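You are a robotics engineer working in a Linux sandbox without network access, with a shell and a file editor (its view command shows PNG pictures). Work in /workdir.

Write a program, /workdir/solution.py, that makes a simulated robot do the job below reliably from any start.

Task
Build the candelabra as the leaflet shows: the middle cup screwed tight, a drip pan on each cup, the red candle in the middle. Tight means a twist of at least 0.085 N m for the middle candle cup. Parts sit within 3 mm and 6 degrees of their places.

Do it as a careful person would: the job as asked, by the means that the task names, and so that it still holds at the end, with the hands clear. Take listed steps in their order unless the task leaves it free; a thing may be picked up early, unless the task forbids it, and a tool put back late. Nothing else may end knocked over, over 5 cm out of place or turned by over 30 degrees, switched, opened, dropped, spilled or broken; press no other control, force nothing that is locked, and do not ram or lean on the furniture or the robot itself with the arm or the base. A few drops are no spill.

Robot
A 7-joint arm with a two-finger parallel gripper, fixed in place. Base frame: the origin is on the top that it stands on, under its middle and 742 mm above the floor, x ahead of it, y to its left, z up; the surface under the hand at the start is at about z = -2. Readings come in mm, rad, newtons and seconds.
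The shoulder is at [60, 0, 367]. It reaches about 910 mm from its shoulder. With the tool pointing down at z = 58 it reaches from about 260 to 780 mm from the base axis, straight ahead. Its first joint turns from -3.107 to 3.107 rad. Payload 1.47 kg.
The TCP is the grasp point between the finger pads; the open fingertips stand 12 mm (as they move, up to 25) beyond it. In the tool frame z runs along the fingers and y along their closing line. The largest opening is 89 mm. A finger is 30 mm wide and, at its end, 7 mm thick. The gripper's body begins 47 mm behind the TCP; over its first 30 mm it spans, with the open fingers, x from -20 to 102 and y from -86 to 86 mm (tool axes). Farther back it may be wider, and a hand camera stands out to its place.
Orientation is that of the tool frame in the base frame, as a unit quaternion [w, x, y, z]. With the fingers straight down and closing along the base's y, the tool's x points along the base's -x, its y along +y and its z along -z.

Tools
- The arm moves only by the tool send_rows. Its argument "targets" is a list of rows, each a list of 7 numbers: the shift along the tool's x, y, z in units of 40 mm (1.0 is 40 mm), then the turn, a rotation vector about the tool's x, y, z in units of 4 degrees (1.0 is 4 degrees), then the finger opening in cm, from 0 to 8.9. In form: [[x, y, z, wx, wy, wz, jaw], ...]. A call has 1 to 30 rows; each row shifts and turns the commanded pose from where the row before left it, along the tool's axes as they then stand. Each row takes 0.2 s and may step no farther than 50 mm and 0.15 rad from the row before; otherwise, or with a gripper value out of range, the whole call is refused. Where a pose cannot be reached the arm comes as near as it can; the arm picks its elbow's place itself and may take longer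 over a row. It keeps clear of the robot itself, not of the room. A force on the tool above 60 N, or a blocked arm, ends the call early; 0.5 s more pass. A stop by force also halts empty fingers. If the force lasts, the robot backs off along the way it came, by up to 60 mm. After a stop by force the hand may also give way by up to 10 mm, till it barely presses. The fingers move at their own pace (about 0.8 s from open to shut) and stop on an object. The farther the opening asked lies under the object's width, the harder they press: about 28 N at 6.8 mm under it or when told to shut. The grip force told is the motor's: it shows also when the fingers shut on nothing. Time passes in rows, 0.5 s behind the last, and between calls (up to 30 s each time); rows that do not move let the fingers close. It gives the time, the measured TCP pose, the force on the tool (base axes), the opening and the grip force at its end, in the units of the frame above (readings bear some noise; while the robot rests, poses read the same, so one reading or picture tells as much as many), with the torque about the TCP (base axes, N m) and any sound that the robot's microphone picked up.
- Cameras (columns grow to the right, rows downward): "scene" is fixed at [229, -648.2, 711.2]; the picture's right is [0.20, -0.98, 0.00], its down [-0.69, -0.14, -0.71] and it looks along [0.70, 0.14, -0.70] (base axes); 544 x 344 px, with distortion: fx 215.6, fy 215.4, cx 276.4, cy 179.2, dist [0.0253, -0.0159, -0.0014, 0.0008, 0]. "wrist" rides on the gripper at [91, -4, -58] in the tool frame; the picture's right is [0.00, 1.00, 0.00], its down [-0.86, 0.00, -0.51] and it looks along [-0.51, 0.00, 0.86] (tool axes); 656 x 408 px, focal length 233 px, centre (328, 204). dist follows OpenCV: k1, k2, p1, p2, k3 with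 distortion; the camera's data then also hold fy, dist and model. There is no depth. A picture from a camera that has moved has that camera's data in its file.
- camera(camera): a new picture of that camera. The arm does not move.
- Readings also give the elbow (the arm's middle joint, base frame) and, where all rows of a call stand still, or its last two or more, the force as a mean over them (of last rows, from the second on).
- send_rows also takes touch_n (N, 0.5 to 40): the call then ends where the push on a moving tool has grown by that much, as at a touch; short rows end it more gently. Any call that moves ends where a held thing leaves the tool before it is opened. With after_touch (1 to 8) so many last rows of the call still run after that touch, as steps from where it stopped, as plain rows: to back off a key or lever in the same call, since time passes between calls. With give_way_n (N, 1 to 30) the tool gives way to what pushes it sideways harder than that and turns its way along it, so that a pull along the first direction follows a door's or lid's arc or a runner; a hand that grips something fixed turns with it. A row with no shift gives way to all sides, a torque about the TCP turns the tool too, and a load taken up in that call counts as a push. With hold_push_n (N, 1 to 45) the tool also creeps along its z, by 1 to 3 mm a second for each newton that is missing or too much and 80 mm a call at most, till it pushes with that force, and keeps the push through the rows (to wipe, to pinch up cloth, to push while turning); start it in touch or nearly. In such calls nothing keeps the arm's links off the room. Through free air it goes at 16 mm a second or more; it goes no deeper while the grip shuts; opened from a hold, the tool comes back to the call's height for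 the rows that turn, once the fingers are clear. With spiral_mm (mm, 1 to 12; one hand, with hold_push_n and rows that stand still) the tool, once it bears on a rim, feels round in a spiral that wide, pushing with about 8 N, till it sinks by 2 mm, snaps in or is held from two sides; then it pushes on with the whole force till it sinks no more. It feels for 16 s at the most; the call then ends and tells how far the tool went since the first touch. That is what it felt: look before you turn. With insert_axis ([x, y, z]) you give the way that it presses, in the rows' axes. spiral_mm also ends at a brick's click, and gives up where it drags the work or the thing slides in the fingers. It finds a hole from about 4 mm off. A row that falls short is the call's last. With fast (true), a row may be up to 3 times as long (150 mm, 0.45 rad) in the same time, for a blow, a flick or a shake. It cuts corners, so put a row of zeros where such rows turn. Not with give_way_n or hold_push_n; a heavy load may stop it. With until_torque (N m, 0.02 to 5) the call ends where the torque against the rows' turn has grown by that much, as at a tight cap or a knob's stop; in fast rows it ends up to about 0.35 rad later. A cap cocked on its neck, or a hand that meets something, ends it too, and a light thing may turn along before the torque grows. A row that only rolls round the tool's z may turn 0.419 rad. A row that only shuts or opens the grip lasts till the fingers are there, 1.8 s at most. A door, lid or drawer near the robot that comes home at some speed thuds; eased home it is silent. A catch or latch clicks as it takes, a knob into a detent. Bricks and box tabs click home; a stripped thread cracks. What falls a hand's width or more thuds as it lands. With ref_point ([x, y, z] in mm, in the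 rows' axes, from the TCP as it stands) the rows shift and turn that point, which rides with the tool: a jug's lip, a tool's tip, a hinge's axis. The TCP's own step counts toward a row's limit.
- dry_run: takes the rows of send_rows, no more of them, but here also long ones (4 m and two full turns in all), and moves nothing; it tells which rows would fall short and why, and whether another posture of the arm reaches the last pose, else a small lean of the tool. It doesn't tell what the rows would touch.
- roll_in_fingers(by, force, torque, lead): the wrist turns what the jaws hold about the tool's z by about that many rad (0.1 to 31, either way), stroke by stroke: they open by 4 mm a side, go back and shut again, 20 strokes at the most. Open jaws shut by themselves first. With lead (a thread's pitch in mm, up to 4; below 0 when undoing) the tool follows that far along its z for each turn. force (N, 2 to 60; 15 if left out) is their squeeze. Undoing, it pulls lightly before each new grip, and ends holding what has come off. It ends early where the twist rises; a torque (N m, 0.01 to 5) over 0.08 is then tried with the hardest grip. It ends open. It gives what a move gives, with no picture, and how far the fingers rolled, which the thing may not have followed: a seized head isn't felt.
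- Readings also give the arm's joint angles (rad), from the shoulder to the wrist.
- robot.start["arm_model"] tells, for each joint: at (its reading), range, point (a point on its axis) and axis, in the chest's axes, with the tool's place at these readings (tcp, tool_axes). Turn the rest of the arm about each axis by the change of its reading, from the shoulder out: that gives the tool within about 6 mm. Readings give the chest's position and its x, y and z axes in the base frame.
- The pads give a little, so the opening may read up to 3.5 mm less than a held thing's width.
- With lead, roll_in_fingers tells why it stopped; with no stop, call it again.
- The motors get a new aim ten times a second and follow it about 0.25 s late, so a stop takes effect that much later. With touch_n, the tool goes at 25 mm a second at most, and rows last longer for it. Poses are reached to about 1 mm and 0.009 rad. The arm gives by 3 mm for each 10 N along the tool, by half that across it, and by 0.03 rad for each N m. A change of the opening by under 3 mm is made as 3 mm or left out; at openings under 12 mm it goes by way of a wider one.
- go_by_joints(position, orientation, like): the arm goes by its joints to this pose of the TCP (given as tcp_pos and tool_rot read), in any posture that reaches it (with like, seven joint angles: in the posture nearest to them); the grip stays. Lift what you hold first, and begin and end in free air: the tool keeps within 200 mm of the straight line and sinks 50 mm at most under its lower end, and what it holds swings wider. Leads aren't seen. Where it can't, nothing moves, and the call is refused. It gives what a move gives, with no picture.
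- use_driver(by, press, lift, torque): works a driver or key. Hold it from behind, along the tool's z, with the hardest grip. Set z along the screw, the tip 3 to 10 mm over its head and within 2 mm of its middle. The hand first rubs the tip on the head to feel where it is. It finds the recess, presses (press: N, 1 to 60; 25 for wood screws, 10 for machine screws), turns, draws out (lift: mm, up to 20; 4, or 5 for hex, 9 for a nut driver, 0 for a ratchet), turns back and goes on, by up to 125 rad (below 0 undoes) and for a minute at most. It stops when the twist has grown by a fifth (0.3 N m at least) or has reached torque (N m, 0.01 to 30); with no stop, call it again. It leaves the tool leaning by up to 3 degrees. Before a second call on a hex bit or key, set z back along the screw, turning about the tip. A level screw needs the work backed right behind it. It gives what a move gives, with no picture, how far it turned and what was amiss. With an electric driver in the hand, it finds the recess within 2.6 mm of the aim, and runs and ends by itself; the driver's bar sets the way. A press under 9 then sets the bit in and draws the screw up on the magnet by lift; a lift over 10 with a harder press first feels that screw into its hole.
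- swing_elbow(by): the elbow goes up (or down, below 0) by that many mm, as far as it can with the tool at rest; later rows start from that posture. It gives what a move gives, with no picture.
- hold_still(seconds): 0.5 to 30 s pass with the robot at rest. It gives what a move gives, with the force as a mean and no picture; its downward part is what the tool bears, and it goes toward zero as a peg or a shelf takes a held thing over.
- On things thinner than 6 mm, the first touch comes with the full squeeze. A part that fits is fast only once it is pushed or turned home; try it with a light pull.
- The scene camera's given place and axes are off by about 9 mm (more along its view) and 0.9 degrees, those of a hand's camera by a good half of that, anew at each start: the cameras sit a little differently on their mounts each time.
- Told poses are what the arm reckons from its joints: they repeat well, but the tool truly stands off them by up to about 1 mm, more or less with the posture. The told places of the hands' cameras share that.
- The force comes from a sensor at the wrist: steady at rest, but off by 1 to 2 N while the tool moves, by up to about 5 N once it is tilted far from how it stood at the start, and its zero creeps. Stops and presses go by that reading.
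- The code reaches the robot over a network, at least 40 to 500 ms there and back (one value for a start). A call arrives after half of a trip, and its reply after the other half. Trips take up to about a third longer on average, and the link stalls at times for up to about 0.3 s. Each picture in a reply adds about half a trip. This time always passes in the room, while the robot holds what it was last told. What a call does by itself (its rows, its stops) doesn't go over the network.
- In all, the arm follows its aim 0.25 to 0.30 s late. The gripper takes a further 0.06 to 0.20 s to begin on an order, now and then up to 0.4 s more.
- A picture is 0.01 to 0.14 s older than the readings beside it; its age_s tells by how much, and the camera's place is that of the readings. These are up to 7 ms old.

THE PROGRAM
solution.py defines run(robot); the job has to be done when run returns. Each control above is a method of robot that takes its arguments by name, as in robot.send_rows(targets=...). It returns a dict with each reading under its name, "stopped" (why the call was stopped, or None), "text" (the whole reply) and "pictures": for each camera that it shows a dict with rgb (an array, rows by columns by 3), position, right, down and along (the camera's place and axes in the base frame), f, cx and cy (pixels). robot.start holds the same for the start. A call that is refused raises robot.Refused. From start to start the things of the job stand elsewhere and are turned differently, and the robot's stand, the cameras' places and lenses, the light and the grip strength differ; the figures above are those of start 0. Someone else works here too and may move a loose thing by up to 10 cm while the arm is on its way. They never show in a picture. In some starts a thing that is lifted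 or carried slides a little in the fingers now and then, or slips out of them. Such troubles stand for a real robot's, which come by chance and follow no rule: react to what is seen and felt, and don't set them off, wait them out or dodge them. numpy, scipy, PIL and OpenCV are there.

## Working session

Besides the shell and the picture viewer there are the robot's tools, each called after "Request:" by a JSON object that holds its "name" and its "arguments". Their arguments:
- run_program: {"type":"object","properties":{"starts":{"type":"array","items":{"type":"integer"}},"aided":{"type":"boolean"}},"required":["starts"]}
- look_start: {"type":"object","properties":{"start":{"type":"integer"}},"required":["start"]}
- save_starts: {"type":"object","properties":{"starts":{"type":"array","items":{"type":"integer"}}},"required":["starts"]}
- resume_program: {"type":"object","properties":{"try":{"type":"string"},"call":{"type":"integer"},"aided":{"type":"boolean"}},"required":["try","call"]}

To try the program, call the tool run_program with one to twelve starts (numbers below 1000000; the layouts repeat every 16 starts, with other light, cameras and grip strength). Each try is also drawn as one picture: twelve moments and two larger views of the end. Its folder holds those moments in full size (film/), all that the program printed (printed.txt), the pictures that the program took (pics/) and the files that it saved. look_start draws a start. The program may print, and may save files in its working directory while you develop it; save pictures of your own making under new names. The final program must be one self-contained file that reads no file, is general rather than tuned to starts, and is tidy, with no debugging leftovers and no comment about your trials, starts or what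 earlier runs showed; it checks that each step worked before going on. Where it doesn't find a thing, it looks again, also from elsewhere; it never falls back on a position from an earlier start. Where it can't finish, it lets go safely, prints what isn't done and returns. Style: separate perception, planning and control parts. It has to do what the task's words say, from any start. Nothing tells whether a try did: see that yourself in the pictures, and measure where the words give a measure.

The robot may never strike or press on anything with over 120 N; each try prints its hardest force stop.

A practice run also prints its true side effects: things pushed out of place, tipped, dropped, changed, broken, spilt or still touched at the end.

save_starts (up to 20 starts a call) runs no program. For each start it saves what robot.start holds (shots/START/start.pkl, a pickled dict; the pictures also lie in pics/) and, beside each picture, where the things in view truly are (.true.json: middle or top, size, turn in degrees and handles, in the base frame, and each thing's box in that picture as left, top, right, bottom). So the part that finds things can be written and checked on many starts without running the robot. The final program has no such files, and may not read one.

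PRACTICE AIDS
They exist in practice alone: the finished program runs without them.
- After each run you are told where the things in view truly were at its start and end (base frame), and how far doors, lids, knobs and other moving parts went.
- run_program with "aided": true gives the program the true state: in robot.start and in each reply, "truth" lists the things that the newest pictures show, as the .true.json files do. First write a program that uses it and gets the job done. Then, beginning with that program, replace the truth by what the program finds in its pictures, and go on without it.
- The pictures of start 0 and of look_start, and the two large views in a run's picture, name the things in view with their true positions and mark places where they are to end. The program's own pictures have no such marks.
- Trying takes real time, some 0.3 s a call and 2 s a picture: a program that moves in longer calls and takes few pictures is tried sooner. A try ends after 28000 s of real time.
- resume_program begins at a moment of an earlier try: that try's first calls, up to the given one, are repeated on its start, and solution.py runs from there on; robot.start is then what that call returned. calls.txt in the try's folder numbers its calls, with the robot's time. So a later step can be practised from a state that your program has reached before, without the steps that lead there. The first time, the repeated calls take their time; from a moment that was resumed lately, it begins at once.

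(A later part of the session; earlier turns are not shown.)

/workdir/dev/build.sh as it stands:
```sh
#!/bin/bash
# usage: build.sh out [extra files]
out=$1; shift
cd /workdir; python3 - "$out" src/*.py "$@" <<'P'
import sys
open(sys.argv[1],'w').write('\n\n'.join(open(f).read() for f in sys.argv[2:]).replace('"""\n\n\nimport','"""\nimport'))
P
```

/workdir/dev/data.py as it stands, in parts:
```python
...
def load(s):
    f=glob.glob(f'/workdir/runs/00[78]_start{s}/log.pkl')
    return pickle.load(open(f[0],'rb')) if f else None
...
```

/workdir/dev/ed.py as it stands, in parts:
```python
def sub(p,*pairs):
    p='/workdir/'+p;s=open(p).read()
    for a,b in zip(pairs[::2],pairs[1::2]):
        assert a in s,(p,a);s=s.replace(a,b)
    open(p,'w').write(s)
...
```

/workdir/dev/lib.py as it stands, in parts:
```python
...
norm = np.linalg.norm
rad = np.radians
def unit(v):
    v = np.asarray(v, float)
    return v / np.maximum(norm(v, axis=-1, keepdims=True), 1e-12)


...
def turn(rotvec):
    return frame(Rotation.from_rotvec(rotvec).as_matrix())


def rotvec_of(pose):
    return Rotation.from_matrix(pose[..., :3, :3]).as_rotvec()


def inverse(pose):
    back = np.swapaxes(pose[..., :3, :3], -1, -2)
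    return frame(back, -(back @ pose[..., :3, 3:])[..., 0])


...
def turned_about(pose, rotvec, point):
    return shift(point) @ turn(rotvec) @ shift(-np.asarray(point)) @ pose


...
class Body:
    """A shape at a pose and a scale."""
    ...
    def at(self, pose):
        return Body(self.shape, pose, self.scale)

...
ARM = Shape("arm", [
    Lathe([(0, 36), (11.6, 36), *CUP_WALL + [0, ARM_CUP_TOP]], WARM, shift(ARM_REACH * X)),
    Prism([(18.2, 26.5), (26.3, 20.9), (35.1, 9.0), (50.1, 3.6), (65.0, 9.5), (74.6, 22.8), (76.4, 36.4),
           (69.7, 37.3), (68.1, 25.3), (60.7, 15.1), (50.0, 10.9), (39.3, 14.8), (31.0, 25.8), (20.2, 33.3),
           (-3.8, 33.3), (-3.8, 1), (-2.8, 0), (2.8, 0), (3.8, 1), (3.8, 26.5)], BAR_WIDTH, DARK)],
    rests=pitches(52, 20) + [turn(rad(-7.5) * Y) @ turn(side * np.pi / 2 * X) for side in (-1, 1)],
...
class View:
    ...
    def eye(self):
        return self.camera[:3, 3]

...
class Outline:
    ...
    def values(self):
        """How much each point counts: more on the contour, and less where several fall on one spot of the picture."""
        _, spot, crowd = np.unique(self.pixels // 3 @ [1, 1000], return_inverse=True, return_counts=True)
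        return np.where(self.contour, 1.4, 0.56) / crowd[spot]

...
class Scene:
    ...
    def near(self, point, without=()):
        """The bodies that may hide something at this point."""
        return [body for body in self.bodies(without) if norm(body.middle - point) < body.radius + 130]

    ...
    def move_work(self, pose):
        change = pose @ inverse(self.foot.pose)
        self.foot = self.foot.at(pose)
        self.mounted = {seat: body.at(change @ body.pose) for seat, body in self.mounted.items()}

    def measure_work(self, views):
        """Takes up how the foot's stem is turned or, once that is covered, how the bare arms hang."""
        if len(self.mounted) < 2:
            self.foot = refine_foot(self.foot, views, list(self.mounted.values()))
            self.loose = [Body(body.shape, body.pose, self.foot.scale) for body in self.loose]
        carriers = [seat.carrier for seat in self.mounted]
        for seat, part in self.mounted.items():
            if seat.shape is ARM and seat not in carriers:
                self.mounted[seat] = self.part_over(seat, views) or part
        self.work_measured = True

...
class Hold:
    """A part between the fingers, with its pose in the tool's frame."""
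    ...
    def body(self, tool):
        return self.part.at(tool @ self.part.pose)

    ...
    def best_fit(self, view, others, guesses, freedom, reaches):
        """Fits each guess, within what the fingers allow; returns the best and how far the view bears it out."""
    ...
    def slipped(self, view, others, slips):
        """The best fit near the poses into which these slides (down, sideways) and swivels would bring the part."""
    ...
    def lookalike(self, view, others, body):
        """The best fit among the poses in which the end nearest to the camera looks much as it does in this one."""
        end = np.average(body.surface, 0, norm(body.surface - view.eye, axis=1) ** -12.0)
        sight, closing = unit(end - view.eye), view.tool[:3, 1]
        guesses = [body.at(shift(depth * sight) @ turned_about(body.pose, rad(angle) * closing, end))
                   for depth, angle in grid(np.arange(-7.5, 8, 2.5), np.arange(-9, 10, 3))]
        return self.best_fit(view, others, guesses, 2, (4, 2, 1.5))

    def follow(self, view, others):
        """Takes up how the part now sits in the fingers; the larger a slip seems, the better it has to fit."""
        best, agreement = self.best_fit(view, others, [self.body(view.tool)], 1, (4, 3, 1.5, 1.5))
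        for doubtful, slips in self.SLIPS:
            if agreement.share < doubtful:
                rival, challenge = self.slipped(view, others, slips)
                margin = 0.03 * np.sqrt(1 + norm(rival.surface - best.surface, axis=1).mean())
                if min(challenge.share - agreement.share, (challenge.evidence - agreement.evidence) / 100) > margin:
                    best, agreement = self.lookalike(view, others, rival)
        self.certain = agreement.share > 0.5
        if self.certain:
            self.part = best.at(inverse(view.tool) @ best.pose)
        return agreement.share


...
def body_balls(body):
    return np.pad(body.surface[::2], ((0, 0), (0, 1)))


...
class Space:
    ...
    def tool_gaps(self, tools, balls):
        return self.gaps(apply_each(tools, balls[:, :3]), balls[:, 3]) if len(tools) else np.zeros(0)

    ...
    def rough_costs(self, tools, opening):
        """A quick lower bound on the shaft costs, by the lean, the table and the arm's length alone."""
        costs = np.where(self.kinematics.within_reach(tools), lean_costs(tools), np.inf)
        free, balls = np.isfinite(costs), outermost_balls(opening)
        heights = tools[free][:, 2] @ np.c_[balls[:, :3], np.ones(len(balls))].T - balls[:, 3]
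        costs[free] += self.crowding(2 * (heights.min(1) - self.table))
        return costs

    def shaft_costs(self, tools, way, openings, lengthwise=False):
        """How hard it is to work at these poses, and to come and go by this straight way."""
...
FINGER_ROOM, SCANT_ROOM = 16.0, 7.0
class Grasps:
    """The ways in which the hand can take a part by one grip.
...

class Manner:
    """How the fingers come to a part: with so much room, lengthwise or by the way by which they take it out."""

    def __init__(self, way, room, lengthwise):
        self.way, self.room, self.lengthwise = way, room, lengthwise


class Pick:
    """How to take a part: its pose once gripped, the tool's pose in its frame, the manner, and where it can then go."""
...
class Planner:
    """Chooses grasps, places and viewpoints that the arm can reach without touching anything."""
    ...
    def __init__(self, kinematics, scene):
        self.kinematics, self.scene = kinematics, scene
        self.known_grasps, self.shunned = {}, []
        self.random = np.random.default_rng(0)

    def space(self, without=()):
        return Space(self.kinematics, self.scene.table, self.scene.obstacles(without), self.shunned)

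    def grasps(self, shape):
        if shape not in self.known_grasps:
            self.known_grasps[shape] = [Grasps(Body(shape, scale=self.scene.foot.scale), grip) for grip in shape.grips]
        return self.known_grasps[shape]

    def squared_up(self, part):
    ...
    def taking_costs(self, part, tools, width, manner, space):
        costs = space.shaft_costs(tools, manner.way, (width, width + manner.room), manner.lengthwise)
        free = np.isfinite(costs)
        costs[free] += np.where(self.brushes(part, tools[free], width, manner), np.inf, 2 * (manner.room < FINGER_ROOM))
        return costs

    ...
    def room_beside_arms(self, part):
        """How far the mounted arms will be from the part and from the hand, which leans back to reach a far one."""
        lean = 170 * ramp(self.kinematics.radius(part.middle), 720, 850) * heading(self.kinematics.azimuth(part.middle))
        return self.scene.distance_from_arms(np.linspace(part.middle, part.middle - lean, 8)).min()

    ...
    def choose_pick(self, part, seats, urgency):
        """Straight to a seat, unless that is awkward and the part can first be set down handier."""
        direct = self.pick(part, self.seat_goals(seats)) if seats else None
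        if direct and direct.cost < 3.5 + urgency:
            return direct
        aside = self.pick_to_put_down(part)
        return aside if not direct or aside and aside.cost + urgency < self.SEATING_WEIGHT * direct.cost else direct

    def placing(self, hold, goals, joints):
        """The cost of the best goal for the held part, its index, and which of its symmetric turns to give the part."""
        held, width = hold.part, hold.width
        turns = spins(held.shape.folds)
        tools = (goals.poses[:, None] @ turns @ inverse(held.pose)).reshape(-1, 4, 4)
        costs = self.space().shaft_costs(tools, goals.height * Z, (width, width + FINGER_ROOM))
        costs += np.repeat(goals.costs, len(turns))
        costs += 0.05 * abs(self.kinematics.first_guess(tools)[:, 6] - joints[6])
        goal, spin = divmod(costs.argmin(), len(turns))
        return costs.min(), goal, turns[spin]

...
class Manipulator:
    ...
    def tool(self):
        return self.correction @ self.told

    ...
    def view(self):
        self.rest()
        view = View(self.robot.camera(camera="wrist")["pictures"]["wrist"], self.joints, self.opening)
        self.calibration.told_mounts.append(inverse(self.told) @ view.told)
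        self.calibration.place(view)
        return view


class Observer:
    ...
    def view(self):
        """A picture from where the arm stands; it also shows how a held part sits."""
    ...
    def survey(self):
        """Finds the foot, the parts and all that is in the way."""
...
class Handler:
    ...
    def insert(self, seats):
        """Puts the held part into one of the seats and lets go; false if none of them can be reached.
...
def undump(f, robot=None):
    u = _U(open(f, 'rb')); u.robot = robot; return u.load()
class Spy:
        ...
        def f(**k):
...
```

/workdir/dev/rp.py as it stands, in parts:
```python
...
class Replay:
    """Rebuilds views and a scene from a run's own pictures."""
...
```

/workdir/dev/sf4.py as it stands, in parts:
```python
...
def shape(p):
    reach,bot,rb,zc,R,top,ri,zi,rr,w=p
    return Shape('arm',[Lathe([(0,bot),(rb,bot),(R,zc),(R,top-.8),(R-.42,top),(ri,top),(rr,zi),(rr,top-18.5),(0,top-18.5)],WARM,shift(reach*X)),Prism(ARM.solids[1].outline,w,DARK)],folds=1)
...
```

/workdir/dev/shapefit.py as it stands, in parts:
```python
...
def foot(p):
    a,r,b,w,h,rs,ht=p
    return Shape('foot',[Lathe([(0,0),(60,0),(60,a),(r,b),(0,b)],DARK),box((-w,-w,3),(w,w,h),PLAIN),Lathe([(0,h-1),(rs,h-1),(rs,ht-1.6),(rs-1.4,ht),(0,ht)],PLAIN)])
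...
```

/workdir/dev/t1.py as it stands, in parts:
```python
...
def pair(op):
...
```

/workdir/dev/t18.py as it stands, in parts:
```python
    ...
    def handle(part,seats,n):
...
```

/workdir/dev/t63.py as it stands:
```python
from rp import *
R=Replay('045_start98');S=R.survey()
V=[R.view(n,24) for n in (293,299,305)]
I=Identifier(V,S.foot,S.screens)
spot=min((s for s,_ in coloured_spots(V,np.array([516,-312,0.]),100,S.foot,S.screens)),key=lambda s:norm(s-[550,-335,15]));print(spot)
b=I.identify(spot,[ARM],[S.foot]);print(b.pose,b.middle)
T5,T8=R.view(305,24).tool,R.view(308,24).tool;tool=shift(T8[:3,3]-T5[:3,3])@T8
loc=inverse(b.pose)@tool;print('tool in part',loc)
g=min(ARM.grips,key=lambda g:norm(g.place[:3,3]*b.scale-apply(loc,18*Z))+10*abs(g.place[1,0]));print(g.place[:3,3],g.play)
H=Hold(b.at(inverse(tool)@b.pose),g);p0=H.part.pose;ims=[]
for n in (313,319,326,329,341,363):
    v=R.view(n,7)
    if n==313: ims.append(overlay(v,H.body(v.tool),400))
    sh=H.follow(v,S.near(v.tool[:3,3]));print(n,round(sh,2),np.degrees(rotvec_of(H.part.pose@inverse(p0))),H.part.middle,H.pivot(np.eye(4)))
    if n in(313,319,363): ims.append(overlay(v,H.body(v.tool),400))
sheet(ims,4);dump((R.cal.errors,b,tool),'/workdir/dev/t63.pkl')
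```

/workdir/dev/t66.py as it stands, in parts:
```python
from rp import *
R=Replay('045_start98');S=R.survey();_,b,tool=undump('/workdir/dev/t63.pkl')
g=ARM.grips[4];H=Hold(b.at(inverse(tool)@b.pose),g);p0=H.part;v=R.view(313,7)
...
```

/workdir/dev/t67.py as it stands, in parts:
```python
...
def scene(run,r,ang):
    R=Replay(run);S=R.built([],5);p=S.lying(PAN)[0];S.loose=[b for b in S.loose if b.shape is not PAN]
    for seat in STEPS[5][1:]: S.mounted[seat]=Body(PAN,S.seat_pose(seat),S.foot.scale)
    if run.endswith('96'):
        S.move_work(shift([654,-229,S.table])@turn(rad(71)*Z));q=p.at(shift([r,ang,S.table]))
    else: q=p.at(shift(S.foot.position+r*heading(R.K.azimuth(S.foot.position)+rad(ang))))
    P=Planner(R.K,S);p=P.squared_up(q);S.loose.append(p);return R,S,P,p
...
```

```bash
cd /workdir && cat src/22_parts.py src/42_space.py; grep -n "def colour_scores" -A22 src/34_search.py
```

```text
DARK, WARM, GREEN, RED, PLAIN = range(5)


def square(half):
    return [(-half, -half), (half, -half), (half, half), (-half, half)]


def pitches(*degrees):
    return [turn(rad(angle) * Y) for angle in degrees]


def spins(count):
    return turn(np.outer(np.arange(count) * 2 * np.pi / count, Z))


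def round_grips(point, width, cost=0.0, folds=ROUND):
    """The grips round an upright cylinder that the part's symmetry does not repeat."""
    return [Grip(shift(point) @ spin, width, cost, "yz") for spin in spins(ROUND)[:ROUND // folds]]


def end_grips(height, radius):
    """The grips on both ends of a round part that lies on its side."""
    place = shift([radius, 0, height / 2]) @ axes_frame(Z, X)
    return [Grip(place @ spin, height, 1.0) for spin in spins(2)]


def bar_grips(x, z, slope, cost):
    """The grips on an arm's square bar where it has this slope: by its flat sides, or across them."""
    place = shift([x, 0, z]) @ turn(rad(90 - slope) * Y)
    return [*[Grip(place @ spin, BAR_WIDTH, cost) for spin in spins(4)[::2]],
            *[Grip(place @ spin, BAR_WIDTH - 0.6, cost + 1.5, "xy") for spin in spins(4)[1::2]]]


# The kit's measures are given for a foot 120 wide; the kit's scale is measured at run time.
FOOT_RIM, FOOT_TOP, STEM_TOP, STUD_TOP = 7.8, 15.0, 118.0, 133.3
FOOT = Shape("foot", [
    Lathe([(0, 0), (59.6, 0), (59.6, FOOT_RIM - 1.2), (58.4, FOOT_RIM), (17, FOOT_TOP), (0, FOOT_TOP)], DARK),
    box((-3.9, -3.9, 3), (3.9, 3.9, STEM_TOP), PLAIN),
    Lathe([(0, STEM_TOP - 1), (3, STEM_TOP - 1), (3, STUD_TOP - 1.6), (1.6, STUD_TOP), (0, STUD_TOP)], PLAIN)],
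    folds=4)

COLUMN = Shape("column", [Lathe(
    [(5.7, 1.5), (7.2, 0), (16.3, 0), (16.3, 4.9), (14.1, 7.9), (17.15, 15.7), (17.15, 25.9), (14.1, 33.7),
     (16.3, 36.7), (16.3, 41.6), (7.2, 41.6), (5.7, 40.1)], WARM)],
    rests=pitches(0, 90), grips=round_grips(22 * Z, 34.3) + end_grips(41.6, 8))

HUB_TOP, SOCKET_RADIUS, SOCKET_DEPTH = 27.75, 16.95, 26.5
SOCKETS = spins(4) @ shift([SOCKET_RADIUS, 0, HUB_TOP])
HUB = Shape("hub", [Lathe([(0, 0), (26, 0), (26, HUB_TOP), (0, HUB_TOP)], WARM)],
            [Mark(square(4.0), PLAIN, place) for place in (shift(HUB_TOP * Z), *SOCKETS)],
            rests=pitches(0, 90, 180), tilts=pitches(108), grips=round_grips(19 * Z, 52, folds=4), folds=4)

ARM_REACH, ARM_CUP_TOP, CUP_DEPTH, BAR_WIDTH = 73.0, 59.4, 18.8, 7.4
CUP_WALL = np.array([(13.9, -19.3), (13.9, -1.2), (13.38, 0), (11.6, 0), (10.55, -3.4),
                     (10.55, -CUP_DEPTH), (0, -CUP_DEPTH)])
ARM = Shape("arm", [
    Lathe([(0, 36), (11.6, 36), *CUP_WALL + [0, ARM_CUP_TOP]], WARM, shift(ARM_REACH * X)),
    Prism([(18.2, 26.5), (26.3, 20.9), (35.1, 9.0), (50.1, 3.6), (65.0, 9.5), (74.6, 22.8), (76.4, 36.4),
           (69.7, 37.3), (68.1, 25.3), (60.7, 15.1), (50.0, 10.9), (39.3, 14.8), (31.0, 25.8), (20.2, 33.3),
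           (-3.8, 33.3), (-3.8, 1), (-2.8, 0), (2.8, 0), (3.8, 1), (3.8, 26.5)], BAR_WIDTH, DARK)],
    rests=pitches(52, 20) + [turn(rad(-7.5) * Y) @ turn(side * np.pi / 2 * X) for side in (-1, 1)],
    grips=[*bar_grips(14, 29.9, 0, 0), *bar_grips(33, 17.6, -53, 0.2), *bar_grips(45, 9.1, -20, 0.4),
           *bar_grips(67, 18.2, 54, 1.5), *bar_grips(0, 17, 90, 1.5), *round_grips((ARM_REACH, 0, 50), 27.8, 1.2, 1)],
    folds=1)
BAR_OVER_HUB = 7.8

COLLAR = Shape("collar", [Lathe(
    [(5.65, 0), (21.2, 0), (21.2, 8.6), (17.35, 8.6), (13.6, 14.9), (13.05, 28.95), (5.65, 28.95)], WARM)],
    rests=pitches(0, 110, 180), tilts=pitches(35), grips=round_grips(8 * Z, 42.4) + round_grips(10.5 * Z, 42.4, 2.5))

THREAD_PITCH, TIGHT = 1.0, 0.085
CUP = Shape("middle cup", [Lathe(
    [(0, 11), (3.4, 11), (3.4, 0), (11.8, 0), (11.8, 12.3), *CUP_WALL + [0, 35.4]], WARM)],
    rests=pitches(0, 86, 180), tilts=pitches(115), grips=round_grips(26 * Z, 27.8) + end_grips(35.4, 4))

PAN_RECESS = 4.4
PAN = Shape("drip pan", [Lathe(
    [(14.5, 0), (17.3, 0), (22.65, 5.2), (22.65, 14.2), (11.75, 7.0), (11.75, PAN_RECESS), (14.5, PAN_RECESS)], WARM)],
    rests=pitches(0, 90, 180), tilts=pitches(30, 102),
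    grips=round_grips(10 * Z, 45.3) + round_grips(6 * Z, 45.3, 2.5) + round_grips(4.5 * Z, 45.3, 4))

GREEN_CANDLE, RED_CANDLE = CANDLES = [
    Shape(name, [Lathe([(0, 0), (10.1, 0), (10.1, 100.6), (5.8, 106.4), (0, 106.4)], colour)],
          rests=pitches(0, 90), grips=round_grips(80 * Z, 20.2) + round_grips(58 * Z, 20.2, 0.1))
    for name, colour in (("green candle", GREEN), ("red candle", RED))]

BLOCK_HOLES = np.outer(44.4 * np.arange(-2, 3), X) + 4.4 * Z
BLOCK = Shape("candle block", [box((-112, -24, 0), (112, 24, 27), PLAIN)], folds=2)
SLEEVE = Shape("block round a candle", [Lathe([(0, 0), (22, 0), (22, 27), (0, 27)])])

RACK_HOLES = np.array([(0, 50.1 * place, 36.6) for place in (-1.5, -0.5, 0.5, 1.5)])
RACK = Shape("rack", [Prism(
    [(-29, 0), (91, 0), (91, 7.4), (55.7, 7.4), (55.7, 13.1), (42.5, 13.1), (42.5, 7.4), (11.5, 7.4),
     (11.5, 36.6), (-11.5, 36.6), (-11.5, 7.4), (-29, 7.4)], 192.5, PLAIN)],
    [Mark(4.8 * heading(np.arange(8) * np.pi / 4)[:, :2], PLAIN, shift(hole)) for hole in RACK_HOLES], folds=1)

LEAFLET_WIDTH, LEAFLET_TOP, LEAFLET_LEAN = 400.0, 262.0, 0.532
LEAFLET = Shape("leaflet", [Prism([(0, 0), (-139, LEAFLET_TOP), (-147, LEAFLET_TOP), (-190, 0)], LEAFLET_WIDTH)])

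STAND = Body(Shape("robot's stand", [
    Lathe([(0, 0), (116, 0), (116, 68), (0, 68)]),
    box((-140, -125, 68), (140, 217, 102)),
    box((-132, 148, 0), (-78, 202, 800)),
    Lathe([(0, 102), (70, 102), (70, 280), (100, 300), (100, 430), (0, 430)], None, shift(60 * X))]))

WIDE_OPEN = 88.8
FINGER = Shape("finger", [
    box((-15.45, 2.4, -41), (15.45, 7.3, -1.65), DARK),
    box((-14.65, 0.1, -40), (14.65, 2.9, -1.05), DARK),
    box((-7.8, 6, -41), (7.8, 14, -11), DARK),
    Prism([(4, -75), (50, -75), (16, -36), (-0.8, -36), (-0.8, -43)], 33, None, turn(np.pi / 2 * Z))])


def finger_reach(opening):
    """How far the fingertips stand beyond the TCP."""
    return np.sqrt(55.0 ** 2 - (opening / 2 - 9) ** 2) - 30.0


def pad_contacts(part, tools, width):
    """For each pose of the tool: the middle (tool frame) and radius of the patch in which the pads meet the part."""
    depths = finger_reach(width) - np.linspace(1.5, 36, 13)
    pads = grid(np.linspace(-14, 14, 11), [0.7 - width / 2, width / 2 - 0.7], depths)
    touching = (part.distance(apply_each(tools, pads)) < 0) + 1e-6 * (norm(pads[:, ::2], axis=1) < 3)
    weights = touching / touching.sum(1, keepdims=True)
    middles = weights @ (pads * [1, 0, 1])
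    return middles, np.sqrt(abs(weights @ dot(pads[:, ::2], pads[:, ::2]) - dot(middles, middles)))


def fingers_at(tool, opening):
    place = shift([0, opening / 2, finger_reach(opening)])
    return compound("fingers", [Body(FINGER, tool @ turn(side * Z) @ place) for side in (0, np.pi)], tool)
def packed(low, high, radius, spacing):
    """Balls (x, y, z, radius) that fill a box."""
    inner = np.add(low, radius), np.subtract(high, radius)
    centres = grid(*[np.linspace(a, b, int(np.ceil((b - a) / spacing)) + 1) for a, b in zip(*inner)])
    return np.c_[centres, np.full(len(centres), radius)]


FINGER_BALLS = np.vstack([
    packed((-15.5, 0, -1), (15.5, 7.3, 0), 0.5, 10),
    packed((-15.5, 0, -41), (15.5, 7.5, -1), 3.75, 7),
    packed((-8, 6, -41), (8, 14, -11), 4, 8),
    *[packed((-15, 0, z - 9), (15, y, z + 9), 9, 12) for y, z in ((22, -47), (36, -58), (49, -69))]])
CAMERA_PLACE = np.array([90, -4, -58])
PALM_BALLS = np.vstack([
    packed((-27, -52, -85), (27, 52, -46), 12, 15),
    packed((-40, -54, -160), (40, 54, -80), 28, 26),
    packed((-62, -20, -123), (-22, 20, -83), 20, 20),
    packed(CAMERA_PLACE - (26, 24, 48), CAMERA_PLACE + (26, 24, 10), 14, 15),
    [(x, 0, z, 20) for x, z in ((45, -115), (62, -103))],
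    [(0, 0, z, 50) for z in (-180, -210, -240, -270)]])


@cache
def hand_balls(opening):
    finger = FINGER_BALLS + [0, opening / 2, finger_reach(opening), 0]
    return np.vstack([PALM_BALLS, finger, finger * [1, -1, 1, 1]])


@cache
def outermost_balls(opening):
    """Those of the hand's balls that can be the first to meet a plane."""
    balls = hand_balls(opening)
    directions = unit(grid(np.linspace(-3, 3, 25), np.linspace(-1, 1, 9), [1]))
    return balls[np.unique((directions @ balls[:, :3].T + balls[:, 3]).argmax(1))]


def body_balls(body):
    return np.pad(body.surface[::2], ((0, 0), (0, 1)))


def lean_costs(tools):
    """Prefers a tool that points straight down; rules out one that lies flat or closes up and down."""
    lean = np.arccos(np.clip(-tools[..., 2, 2], -1, 1))
    cant, camera_down = abs(tools[..., 2, 1]), np.maximum(-tools[..., 2, 0], 0)
    return np.where((lean < rad(85)) & (cant < 0.8), lean ** 2 + lean ** 8 / 8 + 0.3 * camera_down + 2 * cant, np.inf)


def open_way(tools, way, lengthwise=False):
    """A way by which open fingers come off a part without brushing it: the nearest to this one, or along themselves."""
    closing = tools[..., :3, 1]
    return norm(way) * unit(-tools[..., :3, 2] if lengthwise else way - dot(way, closing)[..., None] * closing)


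class Space:
    """Measures how much room is left between the robot and the things round it."""

    AMPLE, LEAST = 25.0, 3.0

    def __init__(self, kinematics, table, obstacles, shunned=()):
        self.kinematics, self.table, self.obstacles, self.shunned = kinematics, table, obstacles, shunned

    def gaps(self, centres, radii):
        """For each set of balls, its distance from the nearest obstacle. The table, being well known, counts double."""
        gaps = np.minimum(2 * (centres[..., 2] - radii - self.table), self.AMPLE)
        middles = centres.mean(1)
        extents = (norm(centres[0] - middles[0], axis=1) + radii).max() + self.AMPLE
        for body in self.obstacles:
            sets = np.flatnonzero(norm(middles - body.middle, axis=1) < extents + body.radius)
            offsets = centres[sets] - body.middle
            squares = np.einsum("npi,npi->np", offsets, offsets)
            near, ball = np.nonzero(squares < (body.radius + radii + self.AMPLE) ** 2)
            if len(near):
                index = sets[near], ball
                gaps[index] = np.minimum(gaps[index], body.distance(centres[index]) - radii[ball])
        return gaps.min(1)

    def tool_gaps(self, tools, balls):
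        return self.gaps(apply_each(tools, balls[:, :3]), balls[:, 3]) if len(tools) else np.zeros(0)

    def arm_gaps(self, joints):
        return self.gaps(*self.kinematics.balls(joints)) if len(joints) else np.zeros(0)

    @classmethod
    def crowding(cls, gaps):
        return np.where(gaps < cls.LEAST, np.inf, 1.5 * ramp(gaps, 14, cls.LEAST) ** 2)

    def misgivings(self, tools):
        """A cost for poses like those at which something has gone wrong."""
        scales = np.array([0.9, 0.9, 0.9, 50])
        return sum(2.5 * np.exp(-(((tools - pose) / scales) ** 2).sum((-1, -2))) for pose in self.shunned)

    def rough_costs(self, tools, opening):
        """A quick lower bound on the shaft costs, by the lean, the table and the arm's length alone."""
        costs = np.where(self.kinematics.within_reach(tools), lean_costs(tools), np.inf)
        free, balls = np.isfinite(costs), outermost_balls(opening)
        heights = tools[free][:, 2] @ np.c_[balls[:, :3], np.ones(len(balls))].T - balls[:, 3]
        costs[free] += self.crowding(2 * (heights.min(1) - self.table))
        return costs

    def shaft_costs(self, tools, way, openings, lengthwise=False):
        """How hard it is to work at these poses, and to come and go by this straight way."""
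        gaps = np.where(np.isfinite(self.rough_costs(tools, openings[0])), self.AMPLE, 0)
        for share, is_open in ((0, True), (0, False), (0.3, True), (0.5, False), (1, True), (1, False)):
            free = gaps >= self.LEAST
            moved = shift(share * (open_way(tools[free], way, lengthwise) if is_open else way)) @ tools[free]
            gaps[free] = np.minimum(gaps[free], self.tool_gaps(moved, hand_balls(openings[is_open])))
        costs = self.crowding(gaps) + lean_costs(tools) + self.misgivings(tools)
        free = np.isfinite(costs)
        if free.any():
            near, reached = self.kinematics.solve(tools[free])
            worst = self.posture_costs(near, reached)
            for offset in [way] + [open_way(tools[free], way, True)] * lengthwise:
                far, reached = self.kinematics.solve(shift(offset) @ tools[free], near, 8)
                worst = np.maximum(worst, self.posture_costs(far, reached & (abs(far - near).max(1) < 0.9)))
            costs[free] += worst
        return costs

    def posture_costs(self, joints, usable):
        return np.where(usable, self.kinematics.strain(joints) + self.crowding(self.arm_gaps(joints) - 6), np.inf)

    def sweep(self, start, goal, balls):
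        """The room round the hand and the room round the arm along a straight way through joint space."""
        joints = self.kinematics.between(start, goal)
        return np.array([self.tool_gaps(self.kinematics.forward(joints), balls), self.arm_gaps(joints)])

    def climb(self, joints, balls, level):
        """A posture with the hand above this level, on the way to which it comes near nothing new; else None."""
        tool = self.kinematics.forward(joints[None])[0]
        lift = level - (apply(tool, balls[:, :3])[:, 2] - balls[:, 3]).min()
        if lift < 2:
            return joints
        sides = heading(np.arange(6) * np.pi / 3)
        slants = np.vstack([ORIGIN, -tool[:3, 2] * [1, 1, 0], 0.6 * sides, 0.3 * sides, 0.12 * sides])
        postures = self.kinematics.solve(shift(lift * (Z + slants)) @ tool, joints, 10)[0]
        roll = wrap(postures[:, 6] - joints[6]) + joints[6]
        postures[:, 6] = roll.clip(self.kinematics.low[6], self.kinematics.high[6])
        for posture in postures:
            gaps = self.sweep(joints, posture, balls)
            if (gaps.min(1) >= np.minimum(gaps[:, 0] - 1.5, 8)).all():
                return posture
        return None

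    def route(self, start, goal, balls, floor):
        """Two postures, over the start and over the goal, between which the hand can cruise above this floor."""
        if self.sweep(goal, goal, balls).min() < 1:
            return None
        airspace = Space(self.kinematics, floor, self.obstacles)
        for level in floor + np.array([15, 40, 70, 110, 160, 220]):
            up, down = (self.climb(end, balls, level) for end in (start, goal))
            if up is not None and down is not None:
                gaps = airspace.sweep(up, down, balls)
                if (gaps.min(1) >= np.clip(gaps[:, [0, -1]].min(1) - 3, self.LEAST, 20)).all():
                    return up, down
        return None
180:def colour_scores(shape, scale, poses, masks, table=-np.inf):
181-    """For each pose: how well the colours in each view's mask suit the shape there, and it keeps above the table."""
182-    scores, lowest = [], np.inf
183-    for solid in (s for s in shape.solids if s.colour is not None):
184-        points = solid.surface(4.0)
185-        points = points[np.linspace(0, len(points) - 1, 41).astype(int)]
186-        points = apply_each(poses, scale * apply(solid.pose, points))
187-        lowest = np.minimum(lowest, points[..., 2].min(1))
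188-        for view, mask in masks.items():
189-            pixels = view.project(points)
190-            scores.append(np.where(sample(mask, pixels), view.colour_at(pixels, solid.colour), 0.4).mean(1))
191-    return np.mean(scores, 0) - 0.02 * np.maximum(table - 2 - lowest, 0)
192-
193-
194-class Identifier:
195-    """Works out which part, lying how, makes a coloured spot."""
196-
197-    def __init__(self, views, foot, screens):
198-        self.views, self.screens = views, screens
199-        self.table, self.scale = foot.position[2], foot.scale
200-        self.masks = {view: view.uncovered([foot, *screens]) for view in views}
201-        self.random = np.random.default_rng(0)
202-
203:    def colour_scores(self, shape, poses, views):
204-        return colour_scores(shape, self.scale, poses, {view: self.masks[view] for view in views}, self.table)
205-
206-    def climb(self, shape, poses, spot, views, freedom):
207-        """The best of the poses after some random improvement, and its score."""
208-        poses = poses[np.argsort(-self.colour_scores(shape, poses, views))[:6]]
209-        for size in (1, 1, 0.5, 0.5):
210-            steps = self.random.normal(size=(2, 20 * len(poses), 3)) * size
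211-            steps[:, :len(poses)] = 0
212-            moves = shift(spot + steps[0] * [3, 3, 3 * freedom]) @ turn(0.1 * steps[1] * [freedom, freedom, 1])
213-            tries = moves @ shift(-spot) @ np.tile(poses, (20, 1, 1))
214-            scores = self.colour_scores(shape, tries, views).reshape(20, -1)
215-            poses = tries.reshape(20, -1, 4, 4)[scores.argmax(0), np.arange(len(poses))]
216-        return poses[scores.max(0).argmax()], scores.max()
217-
218-    def guesses(self, shape, spot, views, unusual):
219-        """Bodies to start fitting from: in the shape's rests, or else in any pose at all."""
220-        first = shape.solids[0]
221-        anchor = shift(-self.scale * apply(first.pose, (first.low + first.high) / 2))
222-        if unusual:
223-            rotations = Rotation.random(2500 if shape is ARM else 200, random_state=self.random)
224-            families = np.split(shift(spot) @ frame(rotations.as_matrix()) @ anchor, 2)
225-        else:
```

```bash
cd /workdir/dev && cat > t68.py <<'E'
from rp import *
R=Replay('045_start98');S=R.survey();_,b,tool=undump('/workdir/dev/t63.pkl')
g=ARM.grips[4];H=Hold(b.at(inverse(tool)@b.pose),g);p0=H.part;v=R.view(313,7)
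others=S.near(v.tool[:3,3]);print([o.shape.name for o in others]); print(v.tool)
def rep(f,A):
    h=f.at(inverse(v.tool)@f.pose);print(round(A.evidence),round(A.share,2),round(A.seen),np.degrees(rotvec_of(h.pose@inverse(p0.pose))),h.middle-p0.middle)
rep(*H.best_fit(v,others,[H.body(v.tool)],1,(4,3,1.5,1.5)))
for d,s in H.SLIPS:
    t=time.time();f,A=H.slipped(v,others,s);rep(f,A);rep(*H.lookalike(v,others,f));print(time.time()-t)
closing=v.tool[:3,1];down=unit(closing[2]*closing-Z);print('down in tool',down@v.tool[:3,:3],np.cross(closing,down)@v.tool[:3,:3])
E
cd .. && dev/build.sh dev/lib.py dev/debug.py && cd dev && timeout 300 python3 t68.py; timeout 300 python3 t66.py
```

```text
['foot', 'collar', 'hub', 'drip pan', 'drip pan']
[[   0.8    -0.56   -0.2   482.07]
 [  -0.55   -0.83    0.13 -287.44]
 [  -0.23    0.     -0.97   88.8 ]
 [   0.      0.      0.      1.  ]]
-106 0.08 203 [-0.    0.11 -0.  ] [-0.07 -0.    0.  ]
-96 0.12 201 [-0.02  3.09 -0.01] [ 2.37 -0.01  0.55]
-91 0.12 193 [ 0.   -2.69  0.01] [ 1.83  0.14 -5.64]
0.9630804061889648
-82 0.15 185 [0.   6.09 0.04] [-12.86   0.02  -4.98]
-62 0.2 155 [-0.02 -3.33  0.02] [-11.29   0.25 -14.85]
1.9193122386932373
4 0.61 69 [ 0.09 90.96  0.01] [-18.99  -0.02  -6.01]
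6 0.64 72 [ 0.06 99.57 -0.  ] [-18.8   -0.1   -4.15]
1.6705012321472168
75 0.89 241 [  0.18 -33.17  -0.08] [16.82 -0.2  45.03]
82 0.9 254 [  0.38 -32.73  -0.15] [16.9  -0.15 44.9 ]
2.4128165245056152
down in tool [0.23 0.   0.97] [ 0.97  0.   -0.23]
pivot [-1.87  0.   12.5 ]
0.3130030632019043
76 0.9 238 [ 13.  46. -30.] 2 [  0.22 -32.49  -0.05] [16.85 -0.2  45.21] [-11.56  -0.02  50.08] (array([[-5.6 ,  0.  , 22.51]]), array([2.34]))
75 0.9 238 [  7.  43. -40.] 46 [  0.21 -32.81  -0.07] [16.86 -0.19 45.  ] [-11.56  -0.    49.62] (array([[-4.48,  0.  , 22.66]]), array([3.08]))
75 0.9 238 [ 10.  43. -35.] 24 [  0.21 -32.74  -0.06] [16.86 -0.19 45.01] [-11.54  -0.01  49.69] (array([[-4.48,  0.  , 22.66]]), array([3.08]))
```

```bash
cd /workdir && python3 - <<'E'
import sys; sys.path.insert(0,'dev')
from ed import *
sub('src/38_hold.py',
'''        best, agreement = self.best_fit(view, others, [self.body(view.tool)], 1, (4, 3, 1.5, 1.5))
''','''        expected = self.body(view.tool)
        best, agreement = self.best_fit(view, others, [expected], 1, (4, 3, 1.5, 1.5))
''',
'''                margin = 0.03 * np.sqrt(1 + norm(rival.surface - best.surface, axis=1).mean())
''','''                so_far, claimed = (norm(body.surface - expected.surface, axis=1).mean() for body in (best, rival))
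                margin = 0.03 * np.sqrt(1 + max(claimed - so_far, 0))
''')
E
dev/build.sh dev/lib.py dev/debug.py && timeout 200 python3 dev/t63.py | tail -6; cat /tmp/bash_jobs.1000/f0737f8e4c83/stdout | tail -20
```

```text
313 0.9 [  0.38 -32.73  -0.15] [26.01 -0.15 49.14] [-4.48  0.   22.66]
319 0.92 [  0.44 -33.01  -0.15] [25.95 -0.18 49.19] [-4.2   0.   22.27]
326 0.88 [  0.23 -31.31   0.17] [26.72  0.18 48.12] [-4.2   0.   22.27]
329 0.89 [ -0.02 -31.14   0.12] [26.81  0.25 48.08] [-4.2   0.   22.27]
341 0.91 [ -0.04 -31.29  -0.06] [26.76  0.11 48.24] [-4.2   0.   22.27]
363 0.93 [  0.06 -33.63  -0.06] [25.75  0.02 49.56] [-4.2   0.   22.27]
84:def turned_about(pose, rotvec, point):
85-    return shift(point) @ turn(rotvec) @ shift(-np.asarray(point)) @ pose
86-
87-
313 0.64 [ 0.06 99.57 -0.  ] [-9.7  -0.1   0.09] [2.23 0.   6.57]
319 0.62 [ 0.05 99.45 -0.01] [-9.74 -0.1   0.05] [2.21 0.   6.13]
326 0.6 [-0.04 99.45 -0.08] [-9.83 -0.07 -0.02] [2.28 0.   5.98]
329 0.57 [-0.12 99.72 -0.12] [-9.91 -0.05 -0.05] [2.02 0.   6.3 ]
341 0.59 [-0.18 99.57 -0.14] [-9.82 -0.05  0.02] [1.89 0.   6.6 ]
363 0.61 [-0.13 99.29 -0.1 ] [-9.83 -0.07 -0.04] [2.35 0.   5.82]
```

```bash
cd /workdir; cat runs/045_start96/printed.txt; ls runs/045_start96 runs/045_start96/film; ls runs/045_start96/pics/*.png | wc -l; ls runs/045_start96/pics/*.png | tail -1; cat dev/pm.py; python3 -c "
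import json,glob
for f in glob.glob('/workdir/shots/96/pics/*scene.true.json'):
    d=json.load(open(f))
    for t in (d if isinstance(d,list) else d.get('things',d)): print(str(t)[:140])
"
```

```text
Trying again: the fingers missed the arm.
Trying again: there is no way to take the drip pan.
Trying again: there is no way to take the drip pan.
Trying again: there is no way to take the drip pan.
Trying again: there is no way to take the drip pan.
Stopped: too many tries have failed. Not done: drip pan on the first arm, drip pan on the fourth arm, green candle on the first arm, green candle on the second arm, green candle on the third arm, green candle on the fourth arm, red candle on the middle cup.
runs/045_start96:
calls.txt
film
film.png
pics
printed.txt
solution.py

runs/045_start96/film:
00_0s.png
01_101s.png
02_174s.png
03_351s.png
04_548s.png
05_944s.png
06_1164s.png
07_1635s.png
08_2024s.png
09_2766s.png
10_3245s.png
11_3784s.png
307
runs/045_start96/pics/999_wrist.png
import sys,cv2,numpy as np,glob,os
# usage: pm.py run from to [step] : montage (centre crop) of the program's own pictures
C=not os.environ.get("F");crop=np.s_[110:390,188:468] if C else np.s_[:]
r,a,b=sys.argv[1],int(sys.argv[2]),int(sys.argv[3]);st=int(sys.argv[4]) if len(sys.argv)>4 else 1
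fs=sorted((int(os.path.basename(f).split('_')[0]),f) for f in glob.glob(f'/workdir/runs/{r}/pics/*_wrist.png'))
fs=[x for x in fs if a<=x[0]<=b][::st];n=len(fs);c=4 if n<=12 else 6 if n<=24 else 10;w=1500//c;ims=[]
for k,f in fs:
    im=cv2.resize((255*(cv2.imread(f)[crop]/255.)**.75).astype(np.uint8),(w,w if C else w*408//656),interpolation=cv2.INTER_AREA);cv2.putText(im,str(k),(4,16),0,.6,(255,0,255),2);ims.append(im)
ims+=[ims[0]*0]*(-n%c);cv2.imwrite('/workdir/dev/a.png',np.vstack([np.hstack(ims[i:i+c]) for i in range(0,len(ims),c)]));print(n)
{'name': 'candelabra foot', 'centre': [608.0, -259.0, 72.0], 'size': [134.0, 134.0, 149.0], 'yaw': 98.0, 'tilt': 0, 'foot_top_z': [-2.0, 147
{'name': 'wooden column', 'centre': [750.0, -273.0, 21.0], 'size': [38.0, 38.0, 46.0], 'yaw': -53.0, 'tilt': 0, 'foot_top_z': [-2.0, 44.0], 
{'name': 'brass hub', 'centre': [492.0, -137.0, 14.0], 'size': [58.0, 58.0, 31.0], 'yaw': 52.0, 'tilt': 0, 'foot_top_z': [-2.0, 29.0], 'box'
{'name': 'candle arm', 'centre': [413.0, -545.0, 32.0], 'size': [102.0, 31.0, 67.0], 'yaw': -28.0, 'tilt': 52, 'foot_top_z': [-29.0, 93.0], 
{'name': 'candle arm', 'centre': [426.0, -264.0, 32.0], 'size': [102.0, 31.0, 67.0], 'yaw': 136.0, 'tilt': 52, 'foot_top_z': [-29.0, 93.0], 
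{'name': 'candle arm', 'centre': [610.0, -513.0, 32.0], 'size': [102.0, 31.0, 67.0], 'yaw': -119.0, 'tilt': 52, 'foot_top_z': [-29.0, 93.0],
{'name': 'candle arm', 'centre': [315.0, -329.0, 9.0], 'size': [102.0, 31.0, 67.0], 'yaw': -27.0, 'tilt': 90, 'foot_top_z': [-13.0, 31.0], '
{'name': 'flanged wooden collar', 'centre': [532.0, -56.0, 14.0], 'size': [47.0, 47.0, 32.0], 'yaw': 117.0, 'tilt': 0, 'foot_top_z': [-2.0, 
{'name': 'drip pan', 'centre': [646.0, -373.0, 6.0], 'size': [51.0, 51.0, 16.0], 'yaw': -23.0, 'tilt': 0, 'foot_top_z': [-2.0, 14.0], 'box':
{'name': 'green candle', 'centre': [692.0, 51.0, 63.0], 'size': [23.0, 23.0, 119.0], 'yaw': 101.0, 'tilt': 0, 'foot_top_z': [3.0, 122.0], 'b
{'name': 'drip pan', 'centre': [827.0, -171.0, 6.0], 'size': [51.0, 51.0, 16.0], 'yaw': 19.0, 'tilt': 0, 'foot_top_z': [-2.0, 14.0], 'box': 
{'name': 'green candle', 'centre': [720.0, 92.0, 63.0], 'size': [23.0, 23.0, 119.0], 'yaw': 177.0, 'tilt': 0, 'foot_top_z': [3.0, 122.0], 'b
{'name': 'drip pan', 'centre': [883.0, -49.0, 6.0], 'size': [51.0, 51.0, 16.0], 'yaw': 131.0, 'tilt': 0, 'foot_top_z': [-2.0, 14.0], 'box': 
{'name': 'green candle', 'centre': [748.0, 133.0, 63.0], 'size': [23.0, 23.0, 119.0], 'yaw': -75.0, 'tilt': 0, 'foot_top_z': [3.0, 122.0], '
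{'name': 'drip pan', 'centre': [710.0, -140.0, 6.0], 'size': [51.0, 51.0, 16.0], 'yaw': 162.0, 'tilt': 0, 'foot_top_z': [-2.0, 14.0], 'box':
{'name': 'green candle', 'centre': [636.0, -31.0, 63.0], 'size': [23.0, 23.0, 119.0], 'yaw': -93.0, 'tilt': 0, 'foot_top_z': [3.0, 122.0], '
```

```bash
cat /tmp/bash_jobs.1000/f0737f8e4c83/stdout | tail -19
```

```text
('045_start96', 883, -49)  - + + - - +
('045_start96', 710, -140)  + + - + + +
('039_start55', 86, 0)  + + + + + +
('039_start55', 86, 60)  - - - - + -
('039_start55', 86, 120)  - - - - - -
('039_start55', 86, 180)  - - + - - -
('039_start55', 86, 210)  - - - + - -
('039_start55', 86, 240)  + - - + + +
('040_start72', 100, 0)  # # # # # #
('040_start72', 100, 270)  # # # # # #
('040_start72', 100, 300)  # # # # # #
('039_start57', 86, 150)  - - - - + -
('039_start57', 86, 180)  + - - - - +
('039_start57', 86, 240)  + - - + + +
('039_start57', 86, 270)  + + + - + +
('039_start58', 100, 30)  + - - + + +
('039_start58', 100, 150)  + + + + + +
('039_start58', 100, 240)  + + + - + +
('039_start58', 100, 330)  + + + - + +
```

View /workdir/runs/045_start96/film.png

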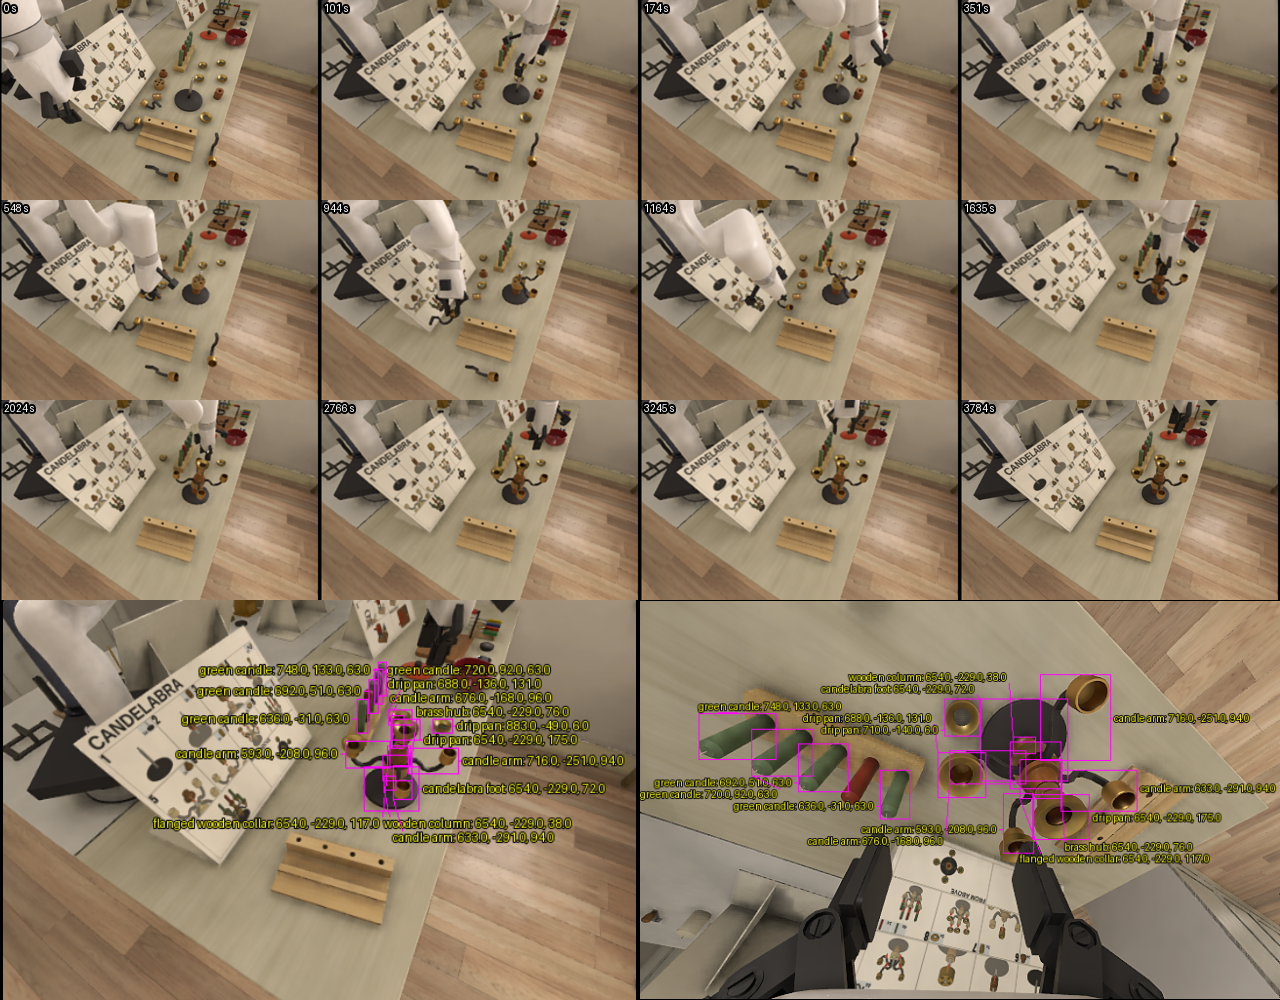

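```bash
cd /workdir && python3 - <<'E'
import sys; sys.path.insert(0,'dev')
from ed import *
sub('src/44_grasps.py',
'''    def placing(self, hold, goals, joints):
''','''    def handle(self, angle):
        """The mounted arm by which the candelabra is best turned so far, and how to take it; None without room."""
        scene, manner, best = self.scene, Manner(self.HOVER * Z, FINGER_ROOM, True), None
        stages = turned_about(np.eye(4), np.outer(np.linspace(0, angle, 5), Z), scene.foot.position)
        around, balls = self.space([scene.foot, *scene.mounted.values()]), body_balls(scene.work)
        gaps = around.tool_gaps(stages, balls[balls[:, 2] > scene.table + 20])
        arms = [part for part in scene.mounted.values() if part.shape is ARM and gaps.min() > min(gaps[0] - 1, 8)]
        for grasps, part in itertools.product(self.grasps(ARM)[::-1], arms):
            tools = part.pose @ grasps.poses[:, 0]
            bounds = grasps.costs + 2 * around.rough_costs(tools, grasps.width)
            kinds = np.flatnonzero((bounds < (best[1].cost if best else np.inf)) & (grasps.costs < grasps.grip.cost + 0.8))
            taking = self.taking_costs(part, tools[kinds], grasps.width, manner, self.space([part]))
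            for kind, cost in sorted(zip(kinds, grasps.costs[kinds] + taking), key=lambda pair: pair[1])[:3]:
                cost += around.shaft_costs(stages @ tools[kind], manner.way, grasps.openings, True).max()
                if cost < (best[1].cost if best else np.inf):
                    best = part, Pick(part.pose, grasps.poses[kind, 0], grasps.grip, manner, None, cost)
        return best

    def freeing_turn(self, part, seats):
        """A handle and an angle by which to turn the candelabra so that the part can be taken; None if none helps."""
        futures = {angle: Planner(self.kinematics, self.scene.turned(angle)) for angle in rad([15, -15, 30, -30, 45, -45])}
        for angle in sorted(futures, key=lambda angle: -futures[angle].room_beside_arms(part)):
            if (handle := self.handle(angle)) and futures[angle].choose_pick(part, seats, np.inf):
                return *handle, angle
        return None

    def placing(self, hold, goals, joints):
''',
'''        self.known_grasps, self.shunned = {}, []
        self.random = np.random.default_rng(0)
''','''        self.shunned, self.random = [], np.random.default_rng(0)
''',
'''        if shape not in self.known_grasps:
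            self.known_grasps[shape] = [Grasps(Body(shape, scale=self.scene.foot.scale), grip) for grip in shape.grips]
        return self.known_grasps[shape]
''','''        return all_grasps(shape, self.scene.foot.scale)
''',
'''class Manner:
''','''@cache
def all_grasps(shape, scale):
    return [Grasps(Body(shape, scale=scale), grip) for grip in shape.grips]


class Manner:
''')
sub('src/36_scene.py',
'''    def measure_work(self, views):
''','''    def turned(self, angle):
        """The scene as it would be with the candelabra turned so far."""
        scene = copy(self)
        scene.move_work(self.foot.pose @ turn(angle * Z))
        return scene

    def measure_work(self, views):
''')
E
sed -n 1,20p src/10_geometry.py; cat src/00_doc.py; grep -n "scale" src/34_search.py src/30_view.py | head -30; grep -n "known_grasps" -r dev/*.py | grep -v "lib.py\|final_" | head
```

```text
import copy
import itertools
from collections import Counter
from functools import cache, cached_property

import cv2
import numpy as np
from scipy import ndimage, optimize
from scipy.spatial import Delaunay, cKDTree
from scipy.spatial.transform import Rotation

cv2.setNumThreads(1)


# =====================================================================================
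# Geometry
# =====================================================================================

X, Y, Z = np.eye(3)
ORIGIN = np.zeros(3)
"""Builds the candelabra in the leaflet's order: column, hub, arms, collar, middle cup, drip pans, candles.

Perception calibrates the wrist camera, finds the parts by colour and fits models of them to the edges in its pictures.
Planning chooses the grasps, resting places, viewpoints and routes that keep the robot clear of everything else.
Control feels each part into its seat, screws the middle cup tight and checks each step before it goes on.

Lengths are in mm, forces in N and torques in N m; poses are 4 x 4 matrices, in the base frame unless said otherwise.
"""
src/34_search.py:129:    """The foot, and with it the table's height and the kit's scale."""
src/34_search.py:133:        if len(near) > 1 and abs(foot.position[2]) < 25 and 0.8 < foot.scale < 1.3:
src/34_search.py:143:    tries = [fit(Body(stem, foot.pose @ turn(rad(yaw) * Z), foot.scale), views, leeway((0.3, 0.3, 0), (0, 0, 20)),
src/34_search.py:161:    holes = foot.scale * RACK_HOLES
src/34_search.py:175:            rack = Body(RACK, shift([*spot[:2], foot.position[2]]) @ turn(yaw * Z), foot.scale)
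src/34_search.py:180:def colour_scores(shape, scale, poses, masks, table=-np.inf):
src/34_search.py:186:        points = apply_each(poses, scale * apply(solid.pose, points))
src/34_search.py:199:        self.table, self.scale = foot.position[2], foot.scale
src/34_search.py:204:        return colour_scores(shape, self.scale, poses, {view: self.masks[view] for view in views}, self.table)
src/34_search.py:221:        anchor = shift(-self.scale * apply(first.pose, (first.low + first.high) / 2))
src/34_search.py:228:                lift = self.table - Body(shape, rest @ anchor, self.scale).surface[:, 2].min()
src/34_search.py:235:            body = Body(shape, pose, self.scale)
src/34_search.py:257:                    around.append(Body(SLEEVE, shift([*body.position[:2], self.table]), self.scale))
src/34_search.py:275:    sockets = apply_each(poses, hub.scale * np.vstack([apply(s, grid([-2, 2], [-2, 2], [0])) for s in SOCKETS]))
src/34_search.py:294:            block = Body(BLOCK, shift(a) @ turn(yaw_of(b - a) * Z) @ shift(-foot.scale * hole[0] * X), foot.scale)
src/30_view.py:71:        sift = cv2.SIFT_create(1200, contrastThreshold=0.02, enable_precise_upscale=True)
src/30_view.py:159:def leeway(position, rotation, scale=0.0, axes=np.eye(3)):
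src/30_view.py:160:    """How far a fit may go: deviations in mm, in degrees (along and about the axes) and in scale."""
src/30_view.py:161:    spreads = np.r_[np.broadcast_to(position, 3), rad(np.broadcast_to(rotation, 3)), scale] + 1e-5
src/30_view.py:187:        body = Body(body.shape, shift(step[:3]) @ turned_about(pose, step[3:6], pivot), body.scale * (1 + step[6]))
dev/debug.py:22:            if 'known_grasps' in d: d['known_grasps'] = {}
dev/e9.py:5:    part = ob.inspect(part); b.planner.known_grasps[ARM] = [g for g in b.planner.grasps(ARM) if g.grip.round]; goals = b.planner.seat_goals(seats); H.grasp(part, b.planner.pick(part, goals))
```

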